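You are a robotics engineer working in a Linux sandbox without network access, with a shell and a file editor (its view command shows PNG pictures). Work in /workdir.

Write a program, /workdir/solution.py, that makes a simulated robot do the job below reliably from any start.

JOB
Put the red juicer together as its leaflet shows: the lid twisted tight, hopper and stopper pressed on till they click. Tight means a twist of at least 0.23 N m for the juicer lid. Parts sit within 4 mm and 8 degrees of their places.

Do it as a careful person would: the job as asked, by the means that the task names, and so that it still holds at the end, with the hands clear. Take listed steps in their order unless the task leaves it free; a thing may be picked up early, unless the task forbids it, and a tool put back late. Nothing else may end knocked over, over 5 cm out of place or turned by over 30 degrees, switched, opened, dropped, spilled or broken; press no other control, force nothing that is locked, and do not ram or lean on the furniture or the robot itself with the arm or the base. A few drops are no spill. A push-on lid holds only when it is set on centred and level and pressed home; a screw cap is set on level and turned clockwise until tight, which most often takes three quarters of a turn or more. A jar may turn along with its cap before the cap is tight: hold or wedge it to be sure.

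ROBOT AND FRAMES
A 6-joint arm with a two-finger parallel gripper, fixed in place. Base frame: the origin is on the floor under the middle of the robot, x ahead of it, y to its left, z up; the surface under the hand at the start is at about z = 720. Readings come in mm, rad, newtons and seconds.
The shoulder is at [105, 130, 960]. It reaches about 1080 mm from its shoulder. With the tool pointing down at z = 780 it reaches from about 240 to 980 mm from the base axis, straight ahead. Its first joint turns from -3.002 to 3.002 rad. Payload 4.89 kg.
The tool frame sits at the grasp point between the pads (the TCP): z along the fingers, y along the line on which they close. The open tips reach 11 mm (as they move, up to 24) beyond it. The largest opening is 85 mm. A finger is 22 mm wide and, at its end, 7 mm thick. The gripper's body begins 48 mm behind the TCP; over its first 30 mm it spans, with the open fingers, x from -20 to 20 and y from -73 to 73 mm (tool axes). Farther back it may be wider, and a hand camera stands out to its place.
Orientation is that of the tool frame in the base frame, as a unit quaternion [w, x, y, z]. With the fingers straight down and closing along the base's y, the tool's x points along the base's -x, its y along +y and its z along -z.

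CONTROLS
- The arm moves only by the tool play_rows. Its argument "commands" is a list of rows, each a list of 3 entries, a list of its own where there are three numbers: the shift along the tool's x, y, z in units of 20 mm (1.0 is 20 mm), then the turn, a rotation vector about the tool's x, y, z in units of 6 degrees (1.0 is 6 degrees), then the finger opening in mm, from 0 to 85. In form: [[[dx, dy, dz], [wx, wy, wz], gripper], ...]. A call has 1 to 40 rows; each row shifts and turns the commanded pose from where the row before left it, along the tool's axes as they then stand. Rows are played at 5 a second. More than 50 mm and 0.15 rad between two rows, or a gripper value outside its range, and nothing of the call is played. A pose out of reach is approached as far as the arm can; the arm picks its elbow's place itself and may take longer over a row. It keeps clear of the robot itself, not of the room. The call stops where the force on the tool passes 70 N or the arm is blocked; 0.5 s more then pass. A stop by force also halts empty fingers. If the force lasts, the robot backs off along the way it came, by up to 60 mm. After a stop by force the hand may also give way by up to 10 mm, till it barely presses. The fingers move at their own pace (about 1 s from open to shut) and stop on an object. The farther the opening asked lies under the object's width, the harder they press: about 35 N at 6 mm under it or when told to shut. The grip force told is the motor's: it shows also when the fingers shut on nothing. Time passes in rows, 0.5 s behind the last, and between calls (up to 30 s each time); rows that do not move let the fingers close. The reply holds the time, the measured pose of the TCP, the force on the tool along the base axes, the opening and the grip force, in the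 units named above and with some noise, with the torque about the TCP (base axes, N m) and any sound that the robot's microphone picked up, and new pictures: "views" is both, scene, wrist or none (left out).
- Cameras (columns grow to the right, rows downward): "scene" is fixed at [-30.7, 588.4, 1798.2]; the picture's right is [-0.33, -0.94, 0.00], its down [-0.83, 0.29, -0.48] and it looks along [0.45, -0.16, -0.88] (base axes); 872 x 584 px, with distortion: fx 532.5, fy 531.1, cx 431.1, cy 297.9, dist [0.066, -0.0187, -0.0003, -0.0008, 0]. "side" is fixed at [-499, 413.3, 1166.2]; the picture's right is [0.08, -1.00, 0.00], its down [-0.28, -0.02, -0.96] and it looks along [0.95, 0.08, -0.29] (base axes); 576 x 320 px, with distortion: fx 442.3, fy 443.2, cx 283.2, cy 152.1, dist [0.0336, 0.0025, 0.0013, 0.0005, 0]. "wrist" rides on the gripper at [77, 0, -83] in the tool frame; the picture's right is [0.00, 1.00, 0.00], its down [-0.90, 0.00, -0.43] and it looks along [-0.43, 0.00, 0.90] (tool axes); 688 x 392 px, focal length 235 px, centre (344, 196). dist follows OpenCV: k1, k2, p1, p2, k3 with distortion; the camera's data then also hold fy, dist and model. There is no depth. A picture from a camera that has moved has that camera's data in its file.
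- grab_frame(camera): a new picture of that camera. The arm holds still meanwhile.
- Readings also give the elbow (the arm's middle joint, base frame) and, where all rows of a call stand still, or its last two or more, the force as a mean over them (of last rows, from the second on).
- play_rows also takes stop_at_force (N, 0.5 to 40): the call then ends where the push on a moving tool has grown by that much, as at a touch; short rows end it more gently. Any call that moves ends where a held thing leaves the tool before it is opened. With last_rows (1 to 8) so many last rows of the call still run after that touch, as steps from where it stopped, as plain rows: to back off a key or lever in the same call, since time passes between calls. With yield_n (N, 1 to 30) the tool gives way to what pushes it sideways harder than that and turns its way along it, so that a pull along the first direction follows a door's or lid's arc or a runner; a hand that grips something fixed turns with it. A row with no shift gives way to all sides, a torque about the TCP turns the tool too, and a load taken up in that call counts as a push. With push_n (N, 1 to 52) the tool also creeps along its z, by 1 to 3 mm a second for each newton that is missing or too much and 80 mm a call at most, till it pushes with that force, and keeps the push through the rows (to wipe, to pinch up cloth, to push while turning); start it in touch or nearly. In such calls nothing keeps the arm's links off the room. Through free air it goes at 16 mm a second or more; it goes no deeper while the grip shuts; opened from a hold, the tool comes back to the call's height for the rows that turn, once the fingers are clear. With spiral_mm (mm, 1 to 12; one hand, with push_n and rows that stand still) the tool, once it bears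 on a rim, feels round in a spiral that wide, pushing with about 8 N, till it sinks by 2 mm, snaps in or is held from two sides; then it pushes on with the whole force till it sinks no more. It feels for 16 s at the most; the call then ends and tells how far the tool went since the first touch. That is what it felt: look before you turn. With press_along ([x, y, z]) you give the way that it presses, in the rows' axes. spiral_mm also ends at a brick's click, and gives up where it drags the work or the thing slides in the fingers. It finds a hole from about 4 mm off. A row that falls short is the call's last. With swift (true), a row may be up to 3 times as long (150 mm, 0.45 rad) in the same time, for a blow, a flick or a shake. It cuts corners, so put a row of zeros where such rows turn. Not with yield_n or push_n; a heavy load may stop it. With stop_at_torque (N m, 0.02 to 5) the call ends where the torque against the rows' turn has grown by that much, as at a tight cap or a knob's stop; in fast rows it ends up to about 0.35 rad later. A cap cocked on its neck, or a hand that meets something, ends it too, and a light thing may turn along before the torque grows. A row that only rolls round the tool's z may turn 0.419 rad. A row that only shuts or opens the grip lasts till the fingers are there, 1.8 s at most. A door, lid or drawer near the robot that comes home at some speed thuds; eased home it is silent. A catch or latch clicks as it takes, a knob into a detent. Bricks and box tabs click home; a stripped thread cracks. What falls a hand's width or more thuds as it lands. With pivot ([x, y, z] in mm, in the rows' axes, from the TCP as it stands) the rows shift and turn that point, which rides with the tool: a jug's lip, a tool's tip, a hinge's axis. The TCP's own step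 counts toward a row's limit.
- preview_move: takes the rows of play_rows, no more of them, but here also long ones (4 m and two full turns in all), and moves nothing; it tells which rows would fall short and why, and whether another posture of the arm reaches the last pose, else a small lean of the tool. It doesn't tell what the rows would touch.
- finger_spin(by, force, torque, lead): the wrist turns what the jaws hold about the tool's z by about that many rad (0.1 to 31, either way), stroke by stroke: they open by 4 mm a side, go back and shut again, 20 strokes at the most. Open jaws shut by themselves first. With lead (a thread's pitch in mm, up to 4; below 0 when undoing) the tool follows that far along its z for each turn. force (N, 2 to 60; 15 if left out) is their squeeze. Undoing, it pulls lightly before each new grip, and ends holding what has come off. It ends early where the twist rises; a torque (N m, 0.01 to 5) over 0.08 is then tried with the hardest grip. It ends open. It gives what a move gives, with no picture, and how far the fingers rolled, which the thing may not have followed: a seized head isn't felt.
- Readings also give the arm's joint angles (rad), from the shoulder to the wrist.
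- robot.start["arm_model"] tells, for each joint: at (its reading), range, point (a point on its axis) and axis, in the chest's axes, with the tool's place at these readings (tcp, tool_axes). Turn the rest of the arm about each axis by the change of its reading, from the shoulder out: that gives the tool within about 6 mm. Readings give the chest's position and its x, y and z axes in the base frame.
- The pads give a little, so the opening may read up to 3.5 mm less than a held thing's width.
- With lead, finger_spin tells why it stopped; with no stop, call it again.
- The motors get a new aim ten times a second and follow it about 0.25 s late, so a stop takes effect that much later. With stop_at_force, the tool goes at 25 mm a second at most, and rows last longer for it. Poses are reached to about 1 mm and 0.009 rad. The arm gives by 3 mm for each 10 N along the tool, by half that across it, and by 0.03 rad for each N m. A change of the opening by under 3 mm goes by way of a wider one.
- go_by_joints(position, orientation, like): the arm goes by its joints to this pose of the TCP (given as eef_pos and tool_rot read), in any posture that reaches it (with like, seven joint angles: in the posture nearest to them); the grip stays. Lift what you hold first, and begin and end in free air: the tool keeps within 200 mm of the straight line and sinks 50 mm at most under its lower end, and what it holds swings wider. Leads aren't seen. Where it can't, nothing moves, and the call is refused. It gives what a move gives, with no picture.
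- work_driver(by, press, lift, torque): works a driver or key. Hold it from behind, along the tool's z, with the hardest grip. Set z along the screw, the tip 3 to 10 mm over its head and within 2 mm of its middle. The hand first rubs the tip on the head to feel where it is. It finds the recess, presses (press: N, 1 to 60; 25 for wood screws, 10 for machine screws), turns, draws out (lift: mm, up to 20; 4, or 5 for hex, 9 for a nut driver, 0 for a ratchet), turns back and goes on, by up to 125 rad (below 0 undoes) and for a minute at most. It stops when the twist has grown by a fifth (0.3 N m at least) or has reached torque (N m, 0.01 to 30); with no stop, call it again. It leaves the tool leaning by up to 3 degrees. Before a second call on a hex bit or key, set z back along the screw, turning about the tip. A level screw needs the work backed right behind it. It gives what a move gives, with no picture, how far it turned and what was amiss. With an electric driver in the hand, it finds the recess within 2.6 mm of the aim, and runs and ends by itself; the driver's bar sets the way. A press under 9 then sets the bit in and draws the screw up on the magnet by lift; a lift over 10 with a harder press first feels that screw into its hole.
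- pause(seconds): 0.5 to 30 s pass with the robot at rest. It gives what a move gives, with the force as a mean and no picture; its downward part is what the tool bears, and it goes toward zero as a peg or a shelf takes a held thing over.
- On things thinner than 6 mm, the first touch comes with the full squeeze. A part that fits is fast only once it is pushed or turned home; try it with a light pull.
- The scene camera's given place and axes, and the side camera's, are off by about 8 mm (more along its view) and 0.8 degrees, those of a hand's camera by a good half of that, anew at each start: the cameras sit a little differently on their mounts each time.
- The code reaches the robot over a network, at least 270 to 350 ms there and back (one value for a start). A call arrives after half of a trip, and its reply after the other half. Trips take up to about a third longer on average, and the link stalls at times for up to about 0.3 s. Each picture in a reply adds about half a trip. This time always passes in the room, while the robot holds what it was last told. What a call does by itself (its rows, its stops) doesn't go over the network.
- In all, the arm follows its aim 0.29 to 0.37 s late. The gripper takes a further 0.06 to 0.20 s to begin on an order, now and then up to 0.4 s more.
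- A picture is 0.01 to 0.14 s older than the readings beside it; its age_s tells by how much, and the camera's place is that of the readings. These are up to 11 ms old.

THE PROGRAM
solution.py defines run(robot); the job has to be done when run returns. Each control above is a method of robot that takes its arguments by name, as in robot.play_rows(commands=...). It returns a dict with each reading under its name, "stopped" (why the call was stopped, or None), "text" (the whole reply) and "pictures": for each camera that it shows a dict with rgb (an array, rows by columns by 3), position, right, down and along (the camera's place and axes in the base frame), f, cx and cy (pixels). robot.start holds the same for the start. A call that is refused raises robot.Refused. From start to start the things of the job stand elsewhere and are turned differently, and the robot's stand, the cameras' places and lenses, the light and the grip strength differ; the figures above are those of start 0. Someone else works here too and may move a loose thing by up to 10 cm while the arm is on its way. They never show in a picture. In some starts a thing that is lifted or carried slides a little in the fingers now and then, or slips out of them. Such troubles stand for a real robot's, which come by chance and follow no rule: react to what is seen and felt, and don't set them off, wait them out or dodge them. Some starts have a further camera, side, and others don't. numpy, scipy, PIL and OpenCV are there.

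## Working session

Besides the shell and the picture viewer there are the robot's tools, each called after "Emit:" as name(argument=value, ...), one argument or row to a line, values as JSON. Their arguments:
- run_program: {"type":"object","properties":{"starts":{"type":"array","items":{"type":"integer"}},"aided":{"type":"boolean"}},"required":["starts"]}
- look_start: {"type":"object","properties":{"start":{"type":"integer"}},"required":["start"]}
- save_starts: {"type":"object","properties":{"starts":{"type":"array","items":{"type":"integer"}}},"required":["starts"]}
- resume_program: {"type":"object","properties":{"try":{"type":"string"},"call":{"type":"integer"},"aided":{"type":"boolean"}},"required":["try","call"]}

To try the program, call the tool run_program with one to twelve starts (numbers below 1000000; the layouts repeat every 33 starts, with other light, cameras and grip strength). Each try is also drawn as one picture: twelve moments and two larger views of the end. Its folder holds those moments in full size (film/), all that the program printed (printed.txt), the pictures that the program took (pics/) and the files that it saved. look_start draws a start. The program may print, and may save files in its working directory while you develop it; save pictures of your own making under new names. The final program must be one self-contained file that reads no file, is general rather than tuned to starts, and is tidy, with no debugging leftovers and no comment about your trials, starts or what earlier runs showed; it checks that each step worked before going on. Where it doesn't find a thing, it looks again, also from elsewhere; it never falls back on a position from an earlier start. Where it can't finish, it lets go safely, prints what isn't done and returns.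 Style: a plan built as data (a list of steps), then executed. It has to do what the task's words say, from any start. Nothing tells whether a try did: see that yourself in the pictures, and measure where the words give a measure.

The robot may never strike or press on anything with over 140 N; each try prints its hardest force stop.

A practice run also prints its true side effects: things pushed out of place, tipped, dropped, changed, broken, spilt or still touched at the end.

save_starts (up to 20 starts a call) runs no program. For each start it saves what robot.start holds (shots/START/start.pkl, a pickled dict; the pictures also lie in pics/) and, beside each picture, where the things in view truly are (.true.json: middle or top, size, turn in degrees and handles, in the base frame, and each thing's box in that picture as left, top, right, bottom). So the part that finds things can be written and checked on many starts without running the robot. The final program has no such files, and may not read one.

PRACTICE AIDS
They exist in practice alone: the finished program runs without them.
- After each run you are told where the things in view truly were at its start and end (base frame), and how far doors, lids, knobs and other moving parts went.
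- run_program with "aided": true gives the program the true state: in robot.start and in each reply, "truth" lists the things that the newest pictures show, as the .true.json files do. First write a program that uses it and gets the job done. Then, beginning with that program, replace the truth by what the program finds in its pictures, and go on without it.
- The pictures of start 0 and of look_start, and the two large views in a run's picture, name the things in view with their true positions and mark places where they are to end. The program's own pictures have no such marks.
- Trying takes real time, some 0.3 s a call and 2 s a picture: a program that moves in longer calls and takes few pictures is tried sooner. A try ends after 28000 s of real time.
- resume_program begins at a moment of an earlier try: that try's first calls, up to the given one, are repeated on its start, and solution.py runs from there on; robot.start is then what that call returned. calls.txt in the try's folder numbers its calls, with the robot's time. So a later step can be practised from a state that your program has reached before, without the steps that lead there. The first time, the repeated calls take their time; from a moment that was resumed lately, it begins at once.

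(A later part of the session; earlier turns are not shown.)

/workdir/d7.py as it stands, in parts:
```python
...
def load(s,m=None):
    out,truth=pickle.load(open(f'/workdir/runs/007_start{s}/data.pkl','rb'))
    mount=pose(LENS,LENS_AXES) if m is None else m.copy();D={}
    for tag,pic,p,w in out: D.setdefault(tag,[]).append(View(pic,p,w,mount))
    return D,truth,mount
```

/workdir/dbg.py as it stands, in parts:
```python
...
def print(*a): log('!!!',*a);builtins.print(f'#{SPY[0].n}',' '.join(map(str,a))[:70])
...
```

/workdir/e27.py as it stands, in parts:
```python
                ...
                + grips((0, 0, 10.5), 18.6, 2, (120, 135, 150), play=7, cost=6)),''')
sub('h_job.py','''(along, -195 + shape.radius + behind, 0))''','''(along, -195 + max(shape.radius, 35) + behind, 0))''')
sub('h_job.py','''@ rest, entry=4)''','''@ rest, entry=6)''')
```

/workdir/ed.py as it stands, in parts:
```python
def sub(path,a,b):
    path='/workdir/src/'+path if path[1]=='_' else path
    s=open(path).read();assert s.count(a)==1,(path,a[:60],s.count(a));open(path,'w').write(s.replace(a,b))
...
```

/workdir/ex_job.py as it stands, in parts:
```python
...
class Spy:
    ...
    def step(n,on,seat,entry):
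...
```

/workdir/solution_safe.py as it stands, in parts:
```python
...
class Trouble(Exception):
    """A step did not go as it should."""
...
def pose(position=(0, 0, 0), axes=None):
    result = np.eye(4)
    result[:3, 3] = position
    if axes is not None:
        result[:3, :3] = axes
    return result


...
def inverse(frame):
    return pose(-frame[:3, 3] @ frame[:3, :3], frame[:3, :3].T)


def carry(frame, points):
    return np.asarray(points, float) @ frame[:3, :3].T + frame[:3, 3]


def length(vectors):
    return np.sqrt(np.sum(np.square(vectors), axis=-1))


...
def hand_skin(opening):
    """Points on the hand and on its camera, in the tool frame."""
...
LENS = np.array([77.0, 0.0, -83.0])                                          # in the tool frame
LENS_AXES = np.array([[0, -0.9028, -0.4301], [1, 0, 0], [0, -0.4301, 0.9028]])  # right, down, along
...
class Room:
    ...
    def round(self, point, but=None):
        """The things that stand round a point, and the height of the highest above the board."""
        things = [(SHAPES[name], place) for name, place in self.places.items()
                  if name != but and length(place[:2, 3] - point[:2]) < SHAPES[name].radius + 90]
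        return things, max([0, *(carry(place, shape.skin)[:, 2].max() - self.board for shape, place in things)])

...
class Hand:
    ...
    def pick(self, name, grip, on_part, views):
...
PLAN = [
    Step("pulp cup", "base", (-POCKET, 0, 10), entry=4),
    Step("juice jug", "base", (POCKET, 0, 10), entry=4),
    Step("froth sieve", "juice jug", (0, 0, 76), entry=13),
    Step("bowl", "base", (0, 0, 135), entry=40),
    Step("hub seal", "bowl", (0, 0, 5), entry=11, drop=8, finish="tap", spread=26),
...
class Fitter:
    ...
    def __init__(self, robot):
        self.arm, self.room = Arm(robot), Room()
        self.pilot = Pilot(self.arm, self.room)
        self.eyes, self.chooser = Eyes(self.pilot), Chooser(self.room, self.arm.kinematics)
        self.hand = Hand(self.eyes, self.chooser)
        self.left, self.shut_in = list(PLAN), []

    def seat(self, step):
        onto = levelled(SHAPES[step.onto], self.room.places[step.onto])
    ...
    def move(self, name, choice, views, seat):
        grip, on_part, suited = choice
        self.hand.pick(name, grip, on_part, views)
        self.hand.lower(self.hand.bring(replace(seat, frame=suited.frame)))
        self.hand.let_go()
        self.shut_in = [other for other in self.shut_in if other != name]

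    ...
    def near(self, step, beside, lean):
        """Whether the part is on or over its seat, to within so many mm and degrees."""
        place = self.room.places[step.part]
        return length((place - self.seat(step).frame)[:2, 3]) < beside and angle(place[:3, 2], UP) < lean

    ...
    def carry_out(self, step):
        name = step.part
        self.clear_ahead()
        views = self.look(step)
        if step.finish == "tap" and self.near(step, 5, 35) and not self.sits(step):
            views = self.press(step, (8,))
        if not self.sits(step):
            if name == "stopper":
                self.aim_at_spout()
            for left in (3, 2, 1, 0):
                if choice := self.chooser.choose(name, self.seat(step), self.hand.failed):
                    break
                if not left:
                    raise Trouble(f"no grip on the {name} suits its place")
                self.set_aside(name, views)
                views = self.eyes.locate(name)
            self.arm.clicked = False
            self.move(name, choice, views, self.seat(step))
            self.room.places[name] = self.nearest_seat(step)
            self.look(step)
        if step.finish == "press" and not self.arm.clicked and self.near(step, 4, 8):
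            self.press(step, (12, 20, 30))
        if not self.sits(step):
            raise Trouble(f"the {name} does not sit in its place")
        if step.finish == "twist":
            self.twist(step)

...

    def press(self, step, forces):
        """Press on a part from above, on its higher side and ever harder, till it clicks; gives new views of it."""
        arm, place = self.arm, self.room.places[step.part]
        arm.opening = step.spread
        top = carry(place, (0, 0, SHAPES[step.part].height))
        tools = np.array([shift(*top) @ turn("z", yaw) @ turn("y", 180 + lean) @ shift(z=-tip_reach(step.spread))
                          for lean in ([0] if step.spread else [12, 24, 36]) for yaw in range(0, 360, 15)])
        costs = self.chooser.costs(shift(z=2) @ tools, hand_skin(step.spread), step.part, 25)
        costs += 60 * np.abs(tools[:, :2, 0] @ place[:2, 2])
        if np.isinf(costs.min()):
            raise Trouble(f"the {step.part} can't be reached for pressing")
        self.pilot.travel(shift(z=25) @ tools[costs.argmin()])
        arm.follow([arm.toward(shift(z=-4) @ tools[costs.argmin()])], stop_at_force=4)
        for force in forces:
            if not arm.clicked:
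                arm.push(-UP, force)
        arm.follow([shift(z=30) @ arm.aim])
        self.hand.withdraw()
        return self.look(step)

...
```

View /workdir/v/all227.png

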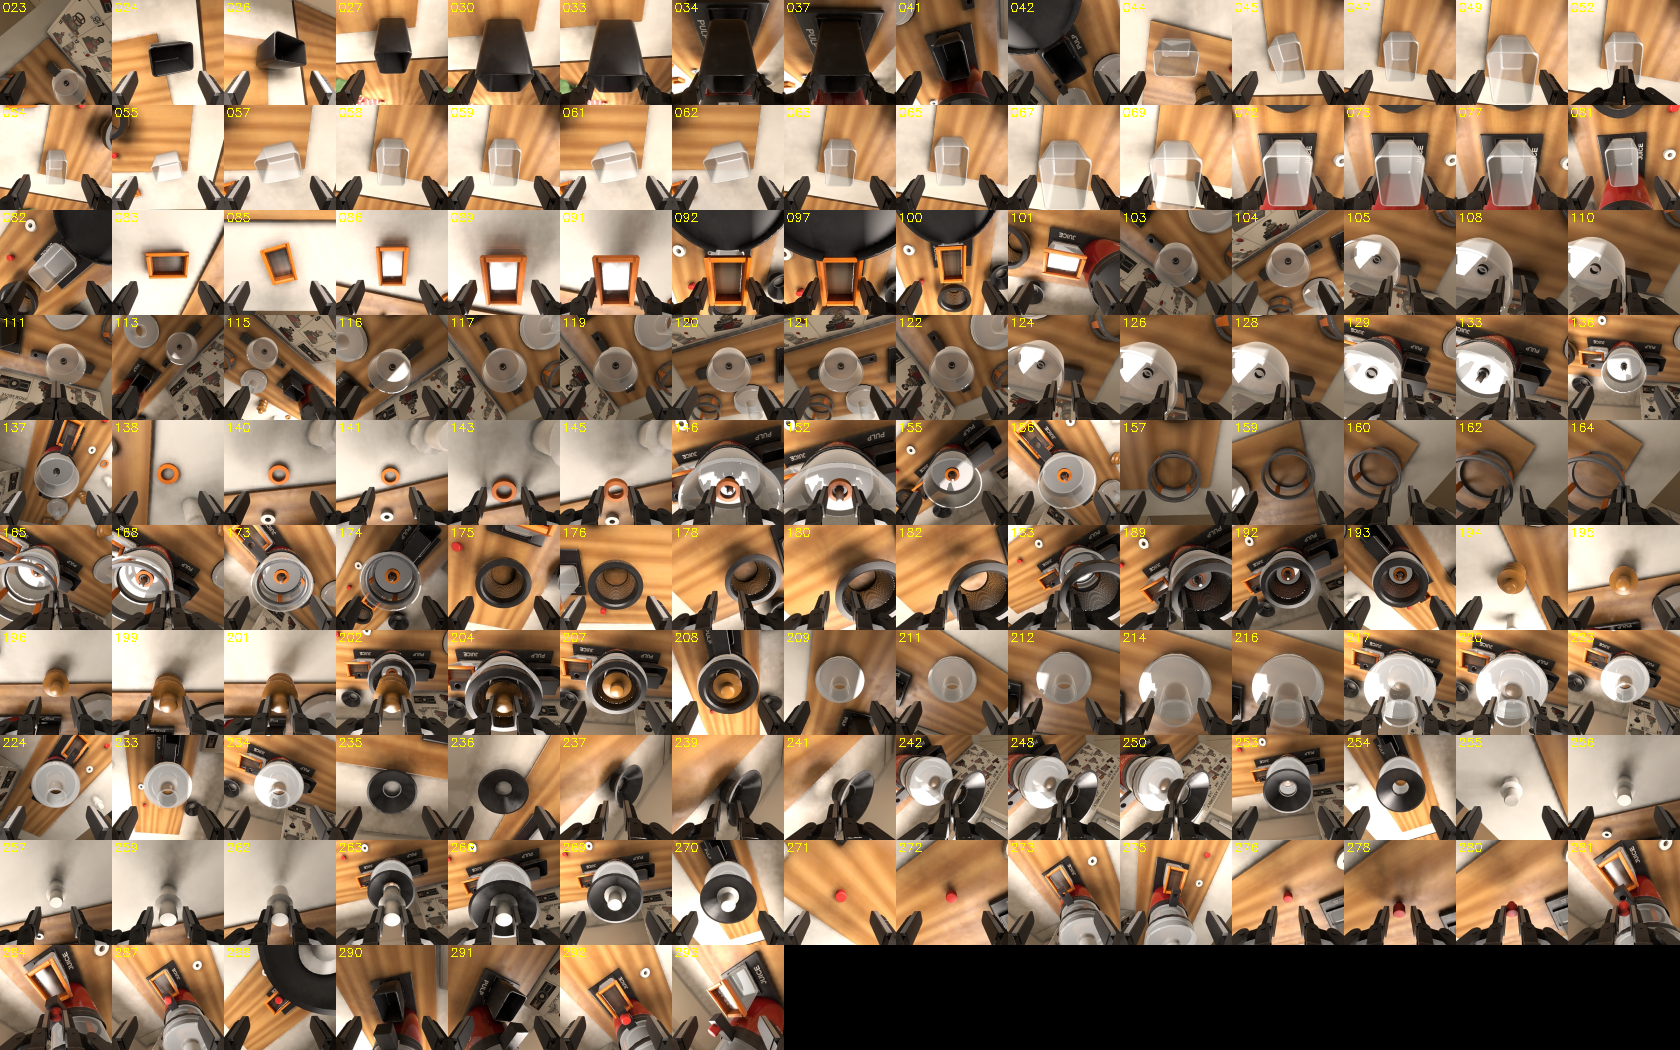

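View /workdir/v/all233.png

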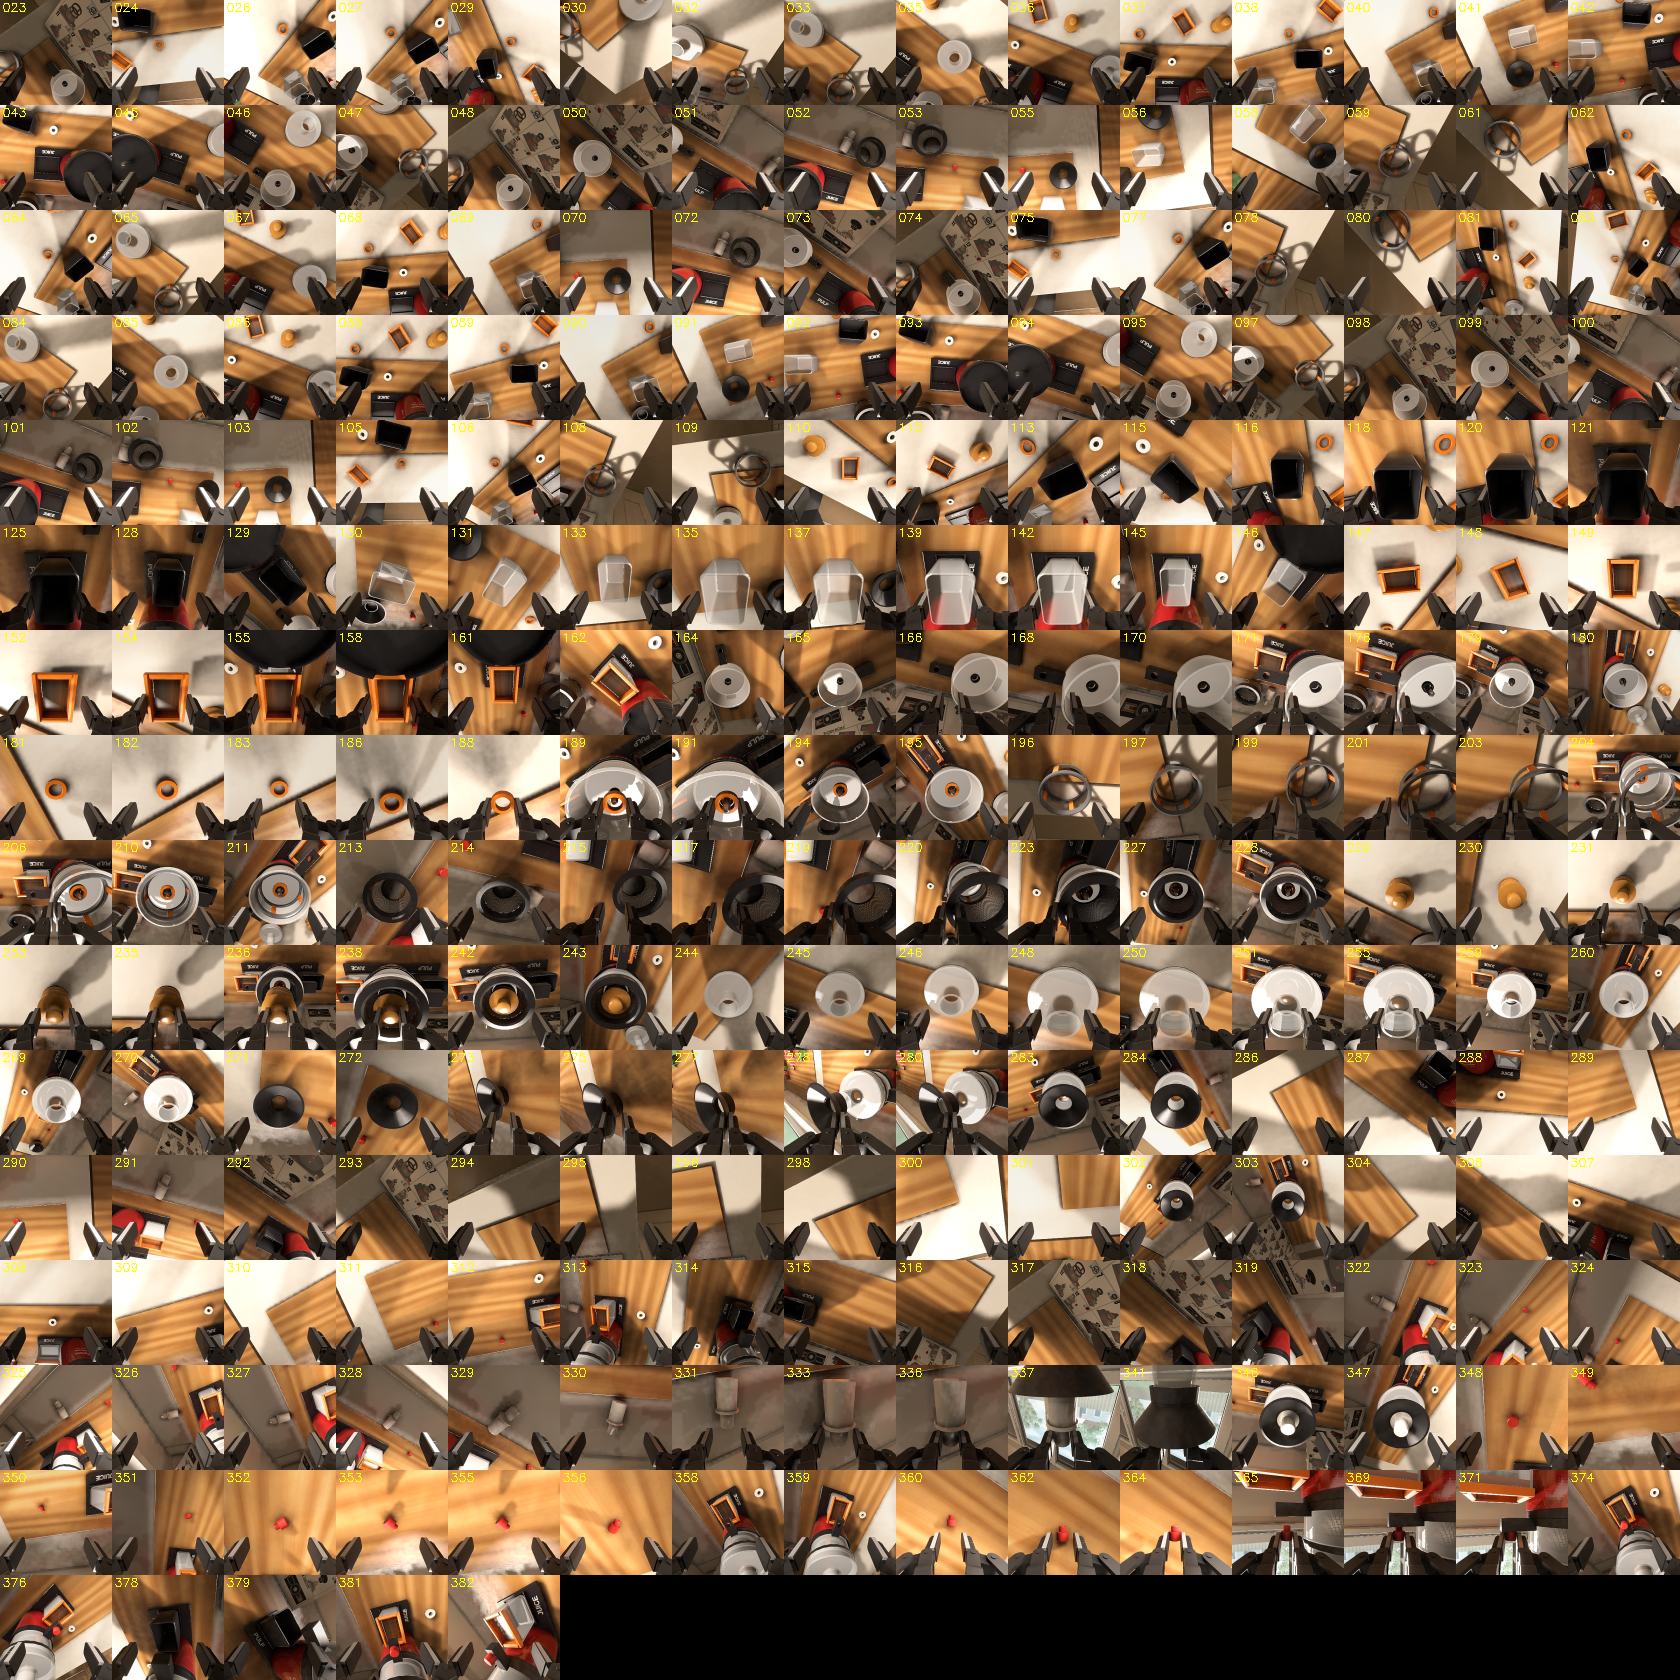

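```bash
cd /workdir && echo "last SITS of press steps in logged whole-job runs:"; for d in runs/03[0128]_start*; do for p in hopper stopper; do grep "SITS $p" $d/log.txt | tail -1 | awk -v p=$p '{print p,$3,"click",$NF}'; done; done | sort | uniq -c; echo; grep -h "SITS \(hopper\|stopper\).*click False" runs/0[123]*_start*/log.txt | head -20
cat > t84.py <<'E'
import glob,sys,numpy as np,cv2
rows=[]
for run in (225,226,228,229,230,231,232,234,235,236):
    fs=sorted(glob.glob(f'runs/040_start{run}/pics/*_wrist.png'));ims=[]
    for f in fs[-(44 if run not in (230,235) else 64 if run==230 else 84):-4]:
        x=cv2.resize(cv2.imread(f)[60:340,204:484],(80,80),interpolation=cv2.INTER_AREA);cv2.putText(x,(f'{run}:' if not ims else '')+f.split('/')[-1][:3],(2,11),0,.4,(0,255,255) if ims else (0,255,0));ims.append(x)
    rows+=[np.hstack(ims[i:i+20]) for i in range(0,len(ims),20)]+[np.full((4,1600,3),255,np.uint8)]
cv2.imwrite('v/ends040.png',np.vstack(rows))
E
python3 t84.py
```

```text
last SITS of press steps in logged whole-job runs:
     46 hopper True click True
     44 stopper True click True

SITS stopper True [ 0.2 -0.2  1. ] tilt 0.0 yaw 0.1 click False
SITS stopper True [0.  0.8 1.1] tilt 0.0 yaw 15.0 click False
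SITS stopper True [0.8 0.  1.6] tilt 0.0 yaw 87.1 click False
SITS stopper True [-0.3  1.2  1.1] tilt 0.0 yaw -164.8 click False
SITS stopper True [ 0.2 -0.4  0.9] tilt 0.0 yaw 75.2 click False
SITS stopper True [-1.1  0.4  0.8] tilt 0.0 yaw 104.4 click False
SITS stopper True [ 0.6 -0.8  0.9] tilt 0.0 yaw 164.2 click False
SITS stopper False [-0.7 -1.3  2.3] tilt 40.6 yaw -167.2 click False
SITS stopper False [-0.6 -1.5  2.1] tilt 42.1 yaw -167.7 click False
SITS stopper True [ 0.2 -0.3  0.2] tilt 0.0 yaw -179.8 click False
SITS stopper True [2.2 1.7 1.6] tilt 0.0 yaw 119.3 click False
SITS stopper False [ 0.1 -0.2  0.7] tilt 5.1 yaw 165.2 click False
SITS stopper True [-0.2  0.9  0.7] tilt 0.0 yaw 105.2 click False
SITS stopper True [-0.1  0.1  0.9] tilt 0.0 yaw 165.1 click False
SITS stopper True [ 0.  -0.   0.9] tilt 0.0 yaw 105.0 click False
SITS stopper True [0.6 0.4 1.6] tilt 0.0 yaw 164.9 click False
SITS stopper False [ 0.1 -0.   0.8] tilt 3.6 yaw 105.0 click False
```

View /workdir/v/ends040.png

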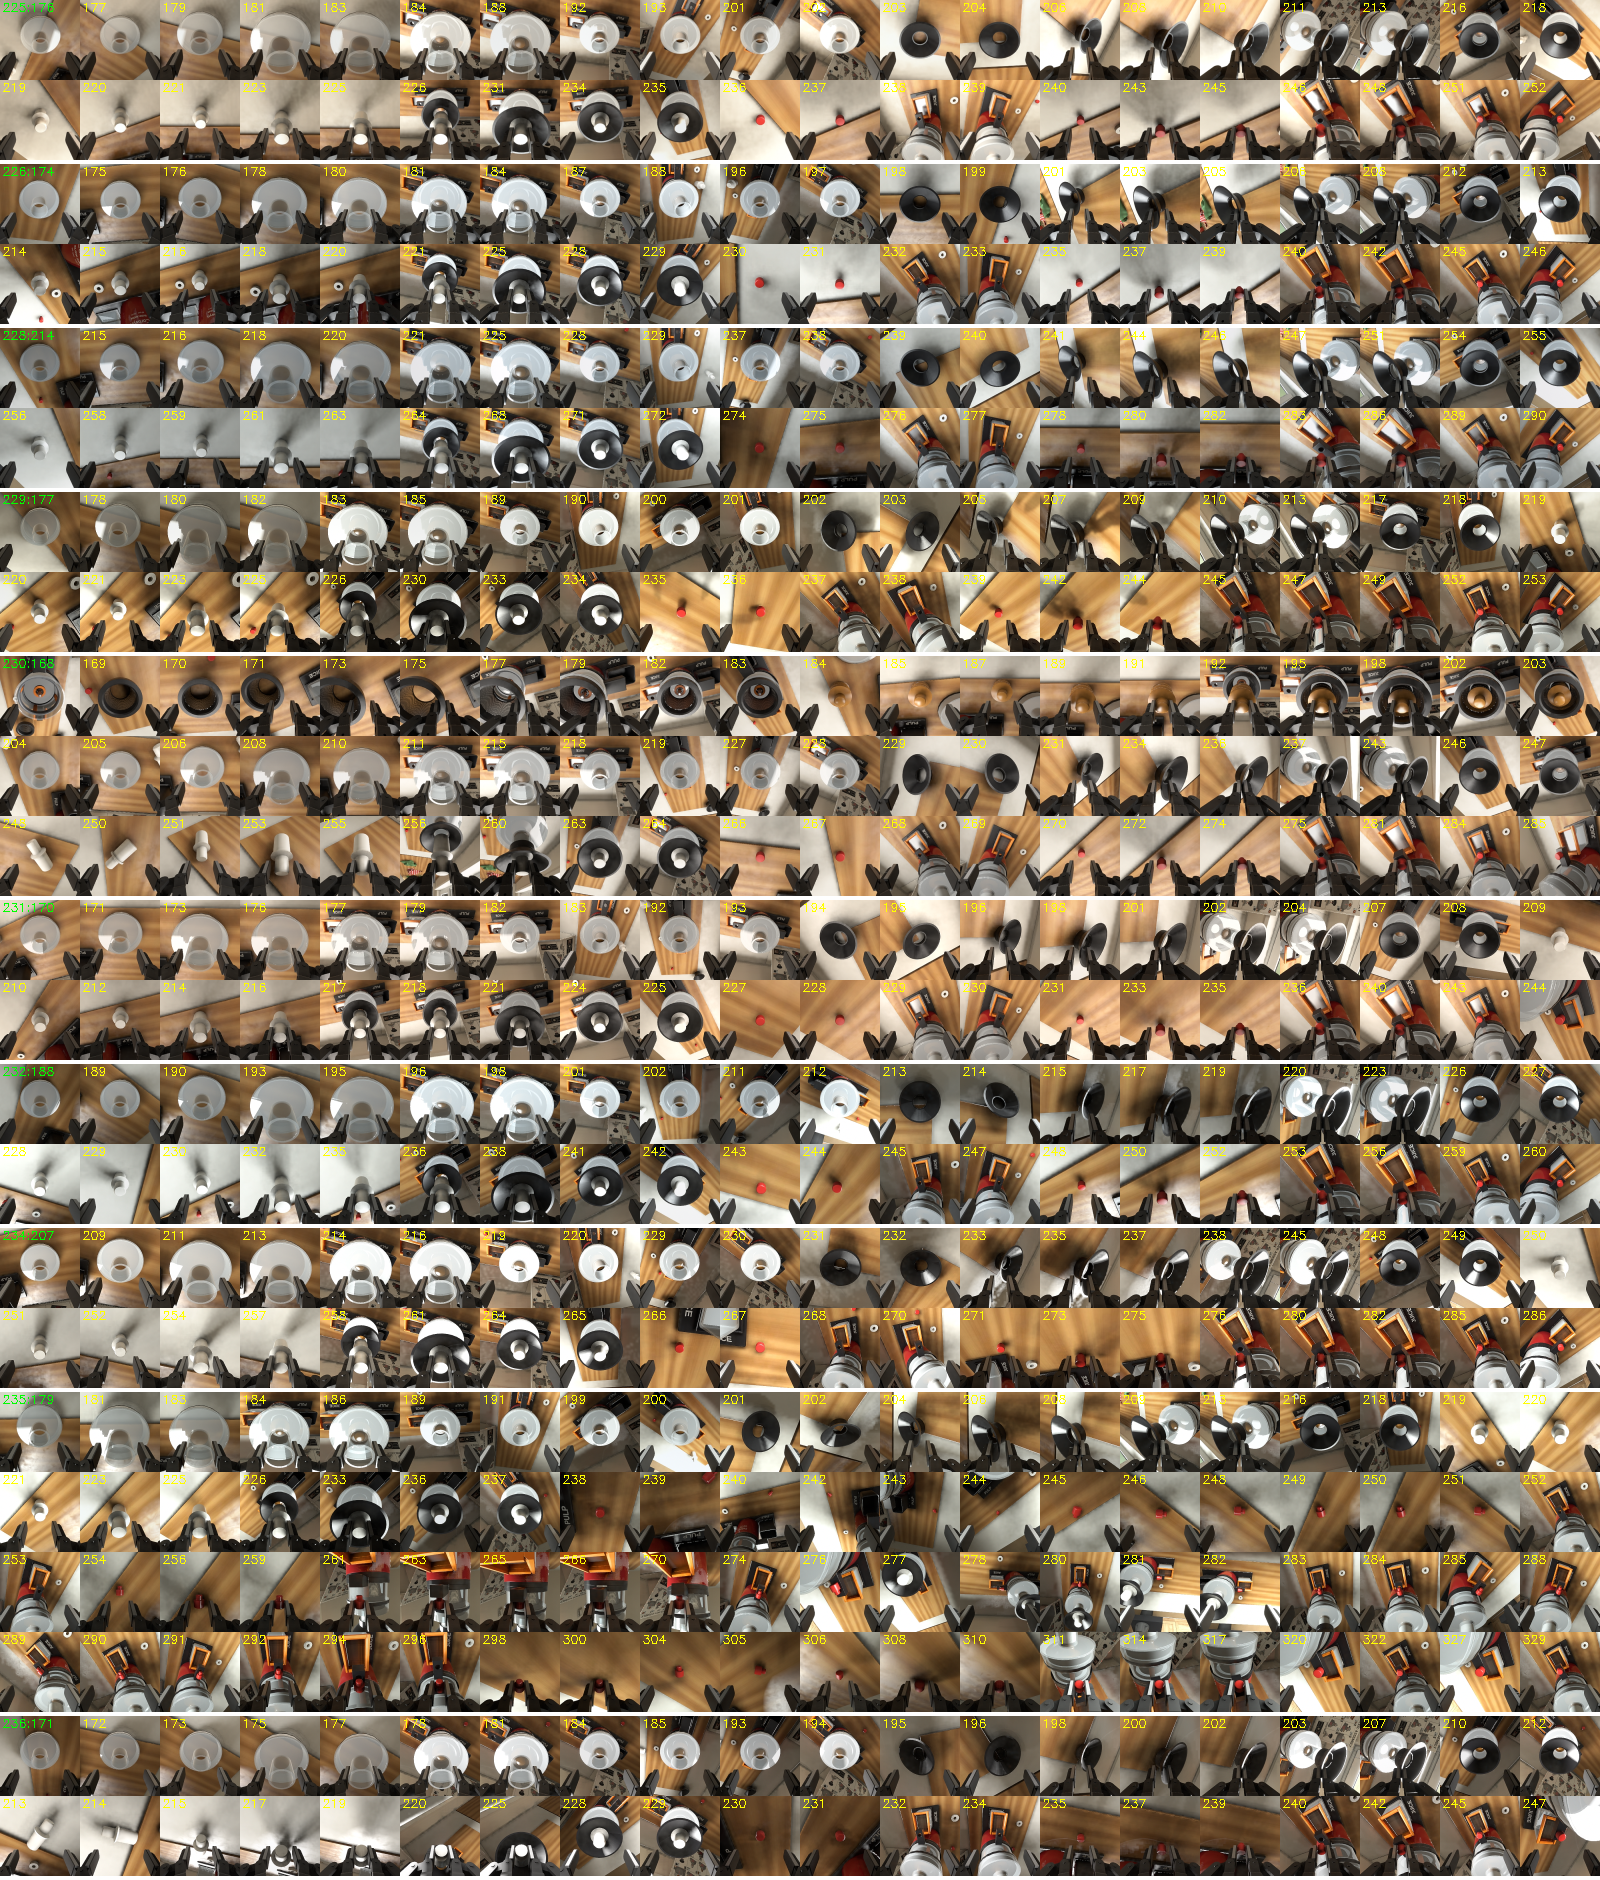

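```bash
cd /workdir && tail -14 runs/040_start235/calls.txt | tr '\n' ';'; echo; echo "press steps that ended accepted without a click, all logs:"; for d in runs/0*_start*; do [ -f $d/log.txt ] && for p in hopper stopper; do grep "SITS $p" $d/log.txt | tail -1 | grep "click" | awk -v p=$p '{print p,$3,"click",$NF}'; done; done | sort | uniq -c
cat > t85.py <<'E'
from core import *
import json
def tool(run,n):
    c=json.load(open(f'runs/040_start{run}/pics/{n:03d}_wrist.json'))
    return pose(c['position'],np.array([c['right'],c['down'],c['along']]).T)@inverse(pose(LENS,LENS_AXES))
for run,ns,p in ((233,(347,348,349),(756,400,739)),(235,(237,238,239),(563,31,739))):
    for n in ns:
        H=carry(tool(run,n),hand_skin(85));print(run,n,'nearest hand point',round(length(H-p).min()),'lowest hand z',round(H[:,2].min()),'stopper top 751')
E
python3 t85.py
cat > e30.py <<'E'
from ed import *
sub('h_job.py','''        self.left, self.shut_in = list(PLAN), []
''','''        self.left, self.shut_in = list(PLAN), []
        self.snapped = set()  # the parts that have clicked home since they were last lifted
''')
sub('h_job.py','''        self.hand.pick(name, grip, on_part, views)
''','''        self.hand.pick(name, grip, on_part, views)
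        self.snapped.discard(name)
''')
sub('h_job.py','''        if step.finish == "press" and not self.arm.clicked and self.near(step, 4, 8):
            self.press(step, (12, 20, 30))
''','''        if step.finish == "press":
            self.snap(step)
''')
sub('h_job.py','''    def press(self, step, forces):
''','''    def snap(self, step):
        """Press a part home unless it has just clicked, and check that its click was heard."""
        if not self.arm.clicked and self.near(step, 4, 8):
            self.press(step, (12, 20, 30))
        if self.arm.clicked:
            self.snapped.add(step.part)
        if step.part not in self.snapped:
            raise Trouble(f"the {step.part} has not clicked")

    def press(self, step, forces):
''')
E
python3 e30.py && python3 build.py && awk 'length>120' solution.py; python3 -c "import solution" && diff solution_safe.py solution.py
```

```text
273 1034.8 s play_rows;274 1036.6 s play_rows;275 1042.4 s play_rows;276 1044.5 s play_rows;277 1045.7 s play_rows;278 1048.5 s play_rows;279 1054.1 s play_rows;280 1064.2 s play_rows;281 1065.4 s play_rows;282 1074.5 s play_rows;283 1078.2 s play_rows;284 1088.1 s play_rows;285 1092.0 s play_rows;286 1099.2 s play_rows;
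press steps that ended accepted without a click, all logs:
    192 hopper True click True
      1 stopper False click False
    186 stopper True click True
233 347 nearest hand point 428 lowest hand z 1067 stopper top 751
233 348 nearest hand point 52 lowest hand z 773 stopper top 751
233 349 nearest hand point 53 lowest hand z 772 stopper top 751
235 237 nearest hand point 356 lowest hand z 1076 stopper top 751
235 238 nearest hand point 59 lowest hand z 782 stopper top 751
235 239 nearest hand point 59 lowest hand z 783 stopper top 751
1649a1650
>         self.snapped = set()  # the parts that have clicked home since they were last lifted
1714a1716
>         self.snapped.discard(name)
1761,1762c1763,1764
<         if step.finish == "press" and not self.arm.clicked and self.near(step, 4, 8):
<             self.press(step, (12, 20, 30))
---
>         if step.finish == "press":
>             self.snap(step)
1794a1797,1805
> 
>     def snap(self, step):
>         """Press a part home unless it has just clicked, and check that its click was heard."""
>         if not self.arm.clicked and self.near(step, 4, 8):
>             self.press(step, (12, 20, 30))
>         if self.arm.clicked:
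>             self.snapped.add(step.part)
>         if step.part not in self.snapped:
>             raise Trouble(f"the {step.part} has not clicked")
```

```bash
cd /workdir && cat > t86.py <<'E'
import glob,sys,numpy as np,cv2
rows=[]
for run,lo,cnt in ((228,30,40),(230,22,80),(234,22,100)):
    fs=sorted(glob.glob(f'runs/040_start{run}/pics/*_wrist.png'));ims=[]
    for f in fs[lo:lo+cnt]:
        x=cv2.resize(cv2.imread(f)[60:340,204:484],(80,80),interpolation=cv2.INTER_AREA);cv2.putText(x,(f'{run}:' if not ims else '')+f.split('/')[-1][:3],(2,11),0,.4,(0,255,255) if ims else (0,255,0));ims.append(x)
    rows+=[np.hstack(ims[i:i+20]) for i in range(0,len(ims),20)]+[np.full((4,1600,3),255,np.uint8)]
cv2.imwrite('v/mid040.png',np.vstack(rows))
E
python3 t86.py
```

```text
(no output)
```

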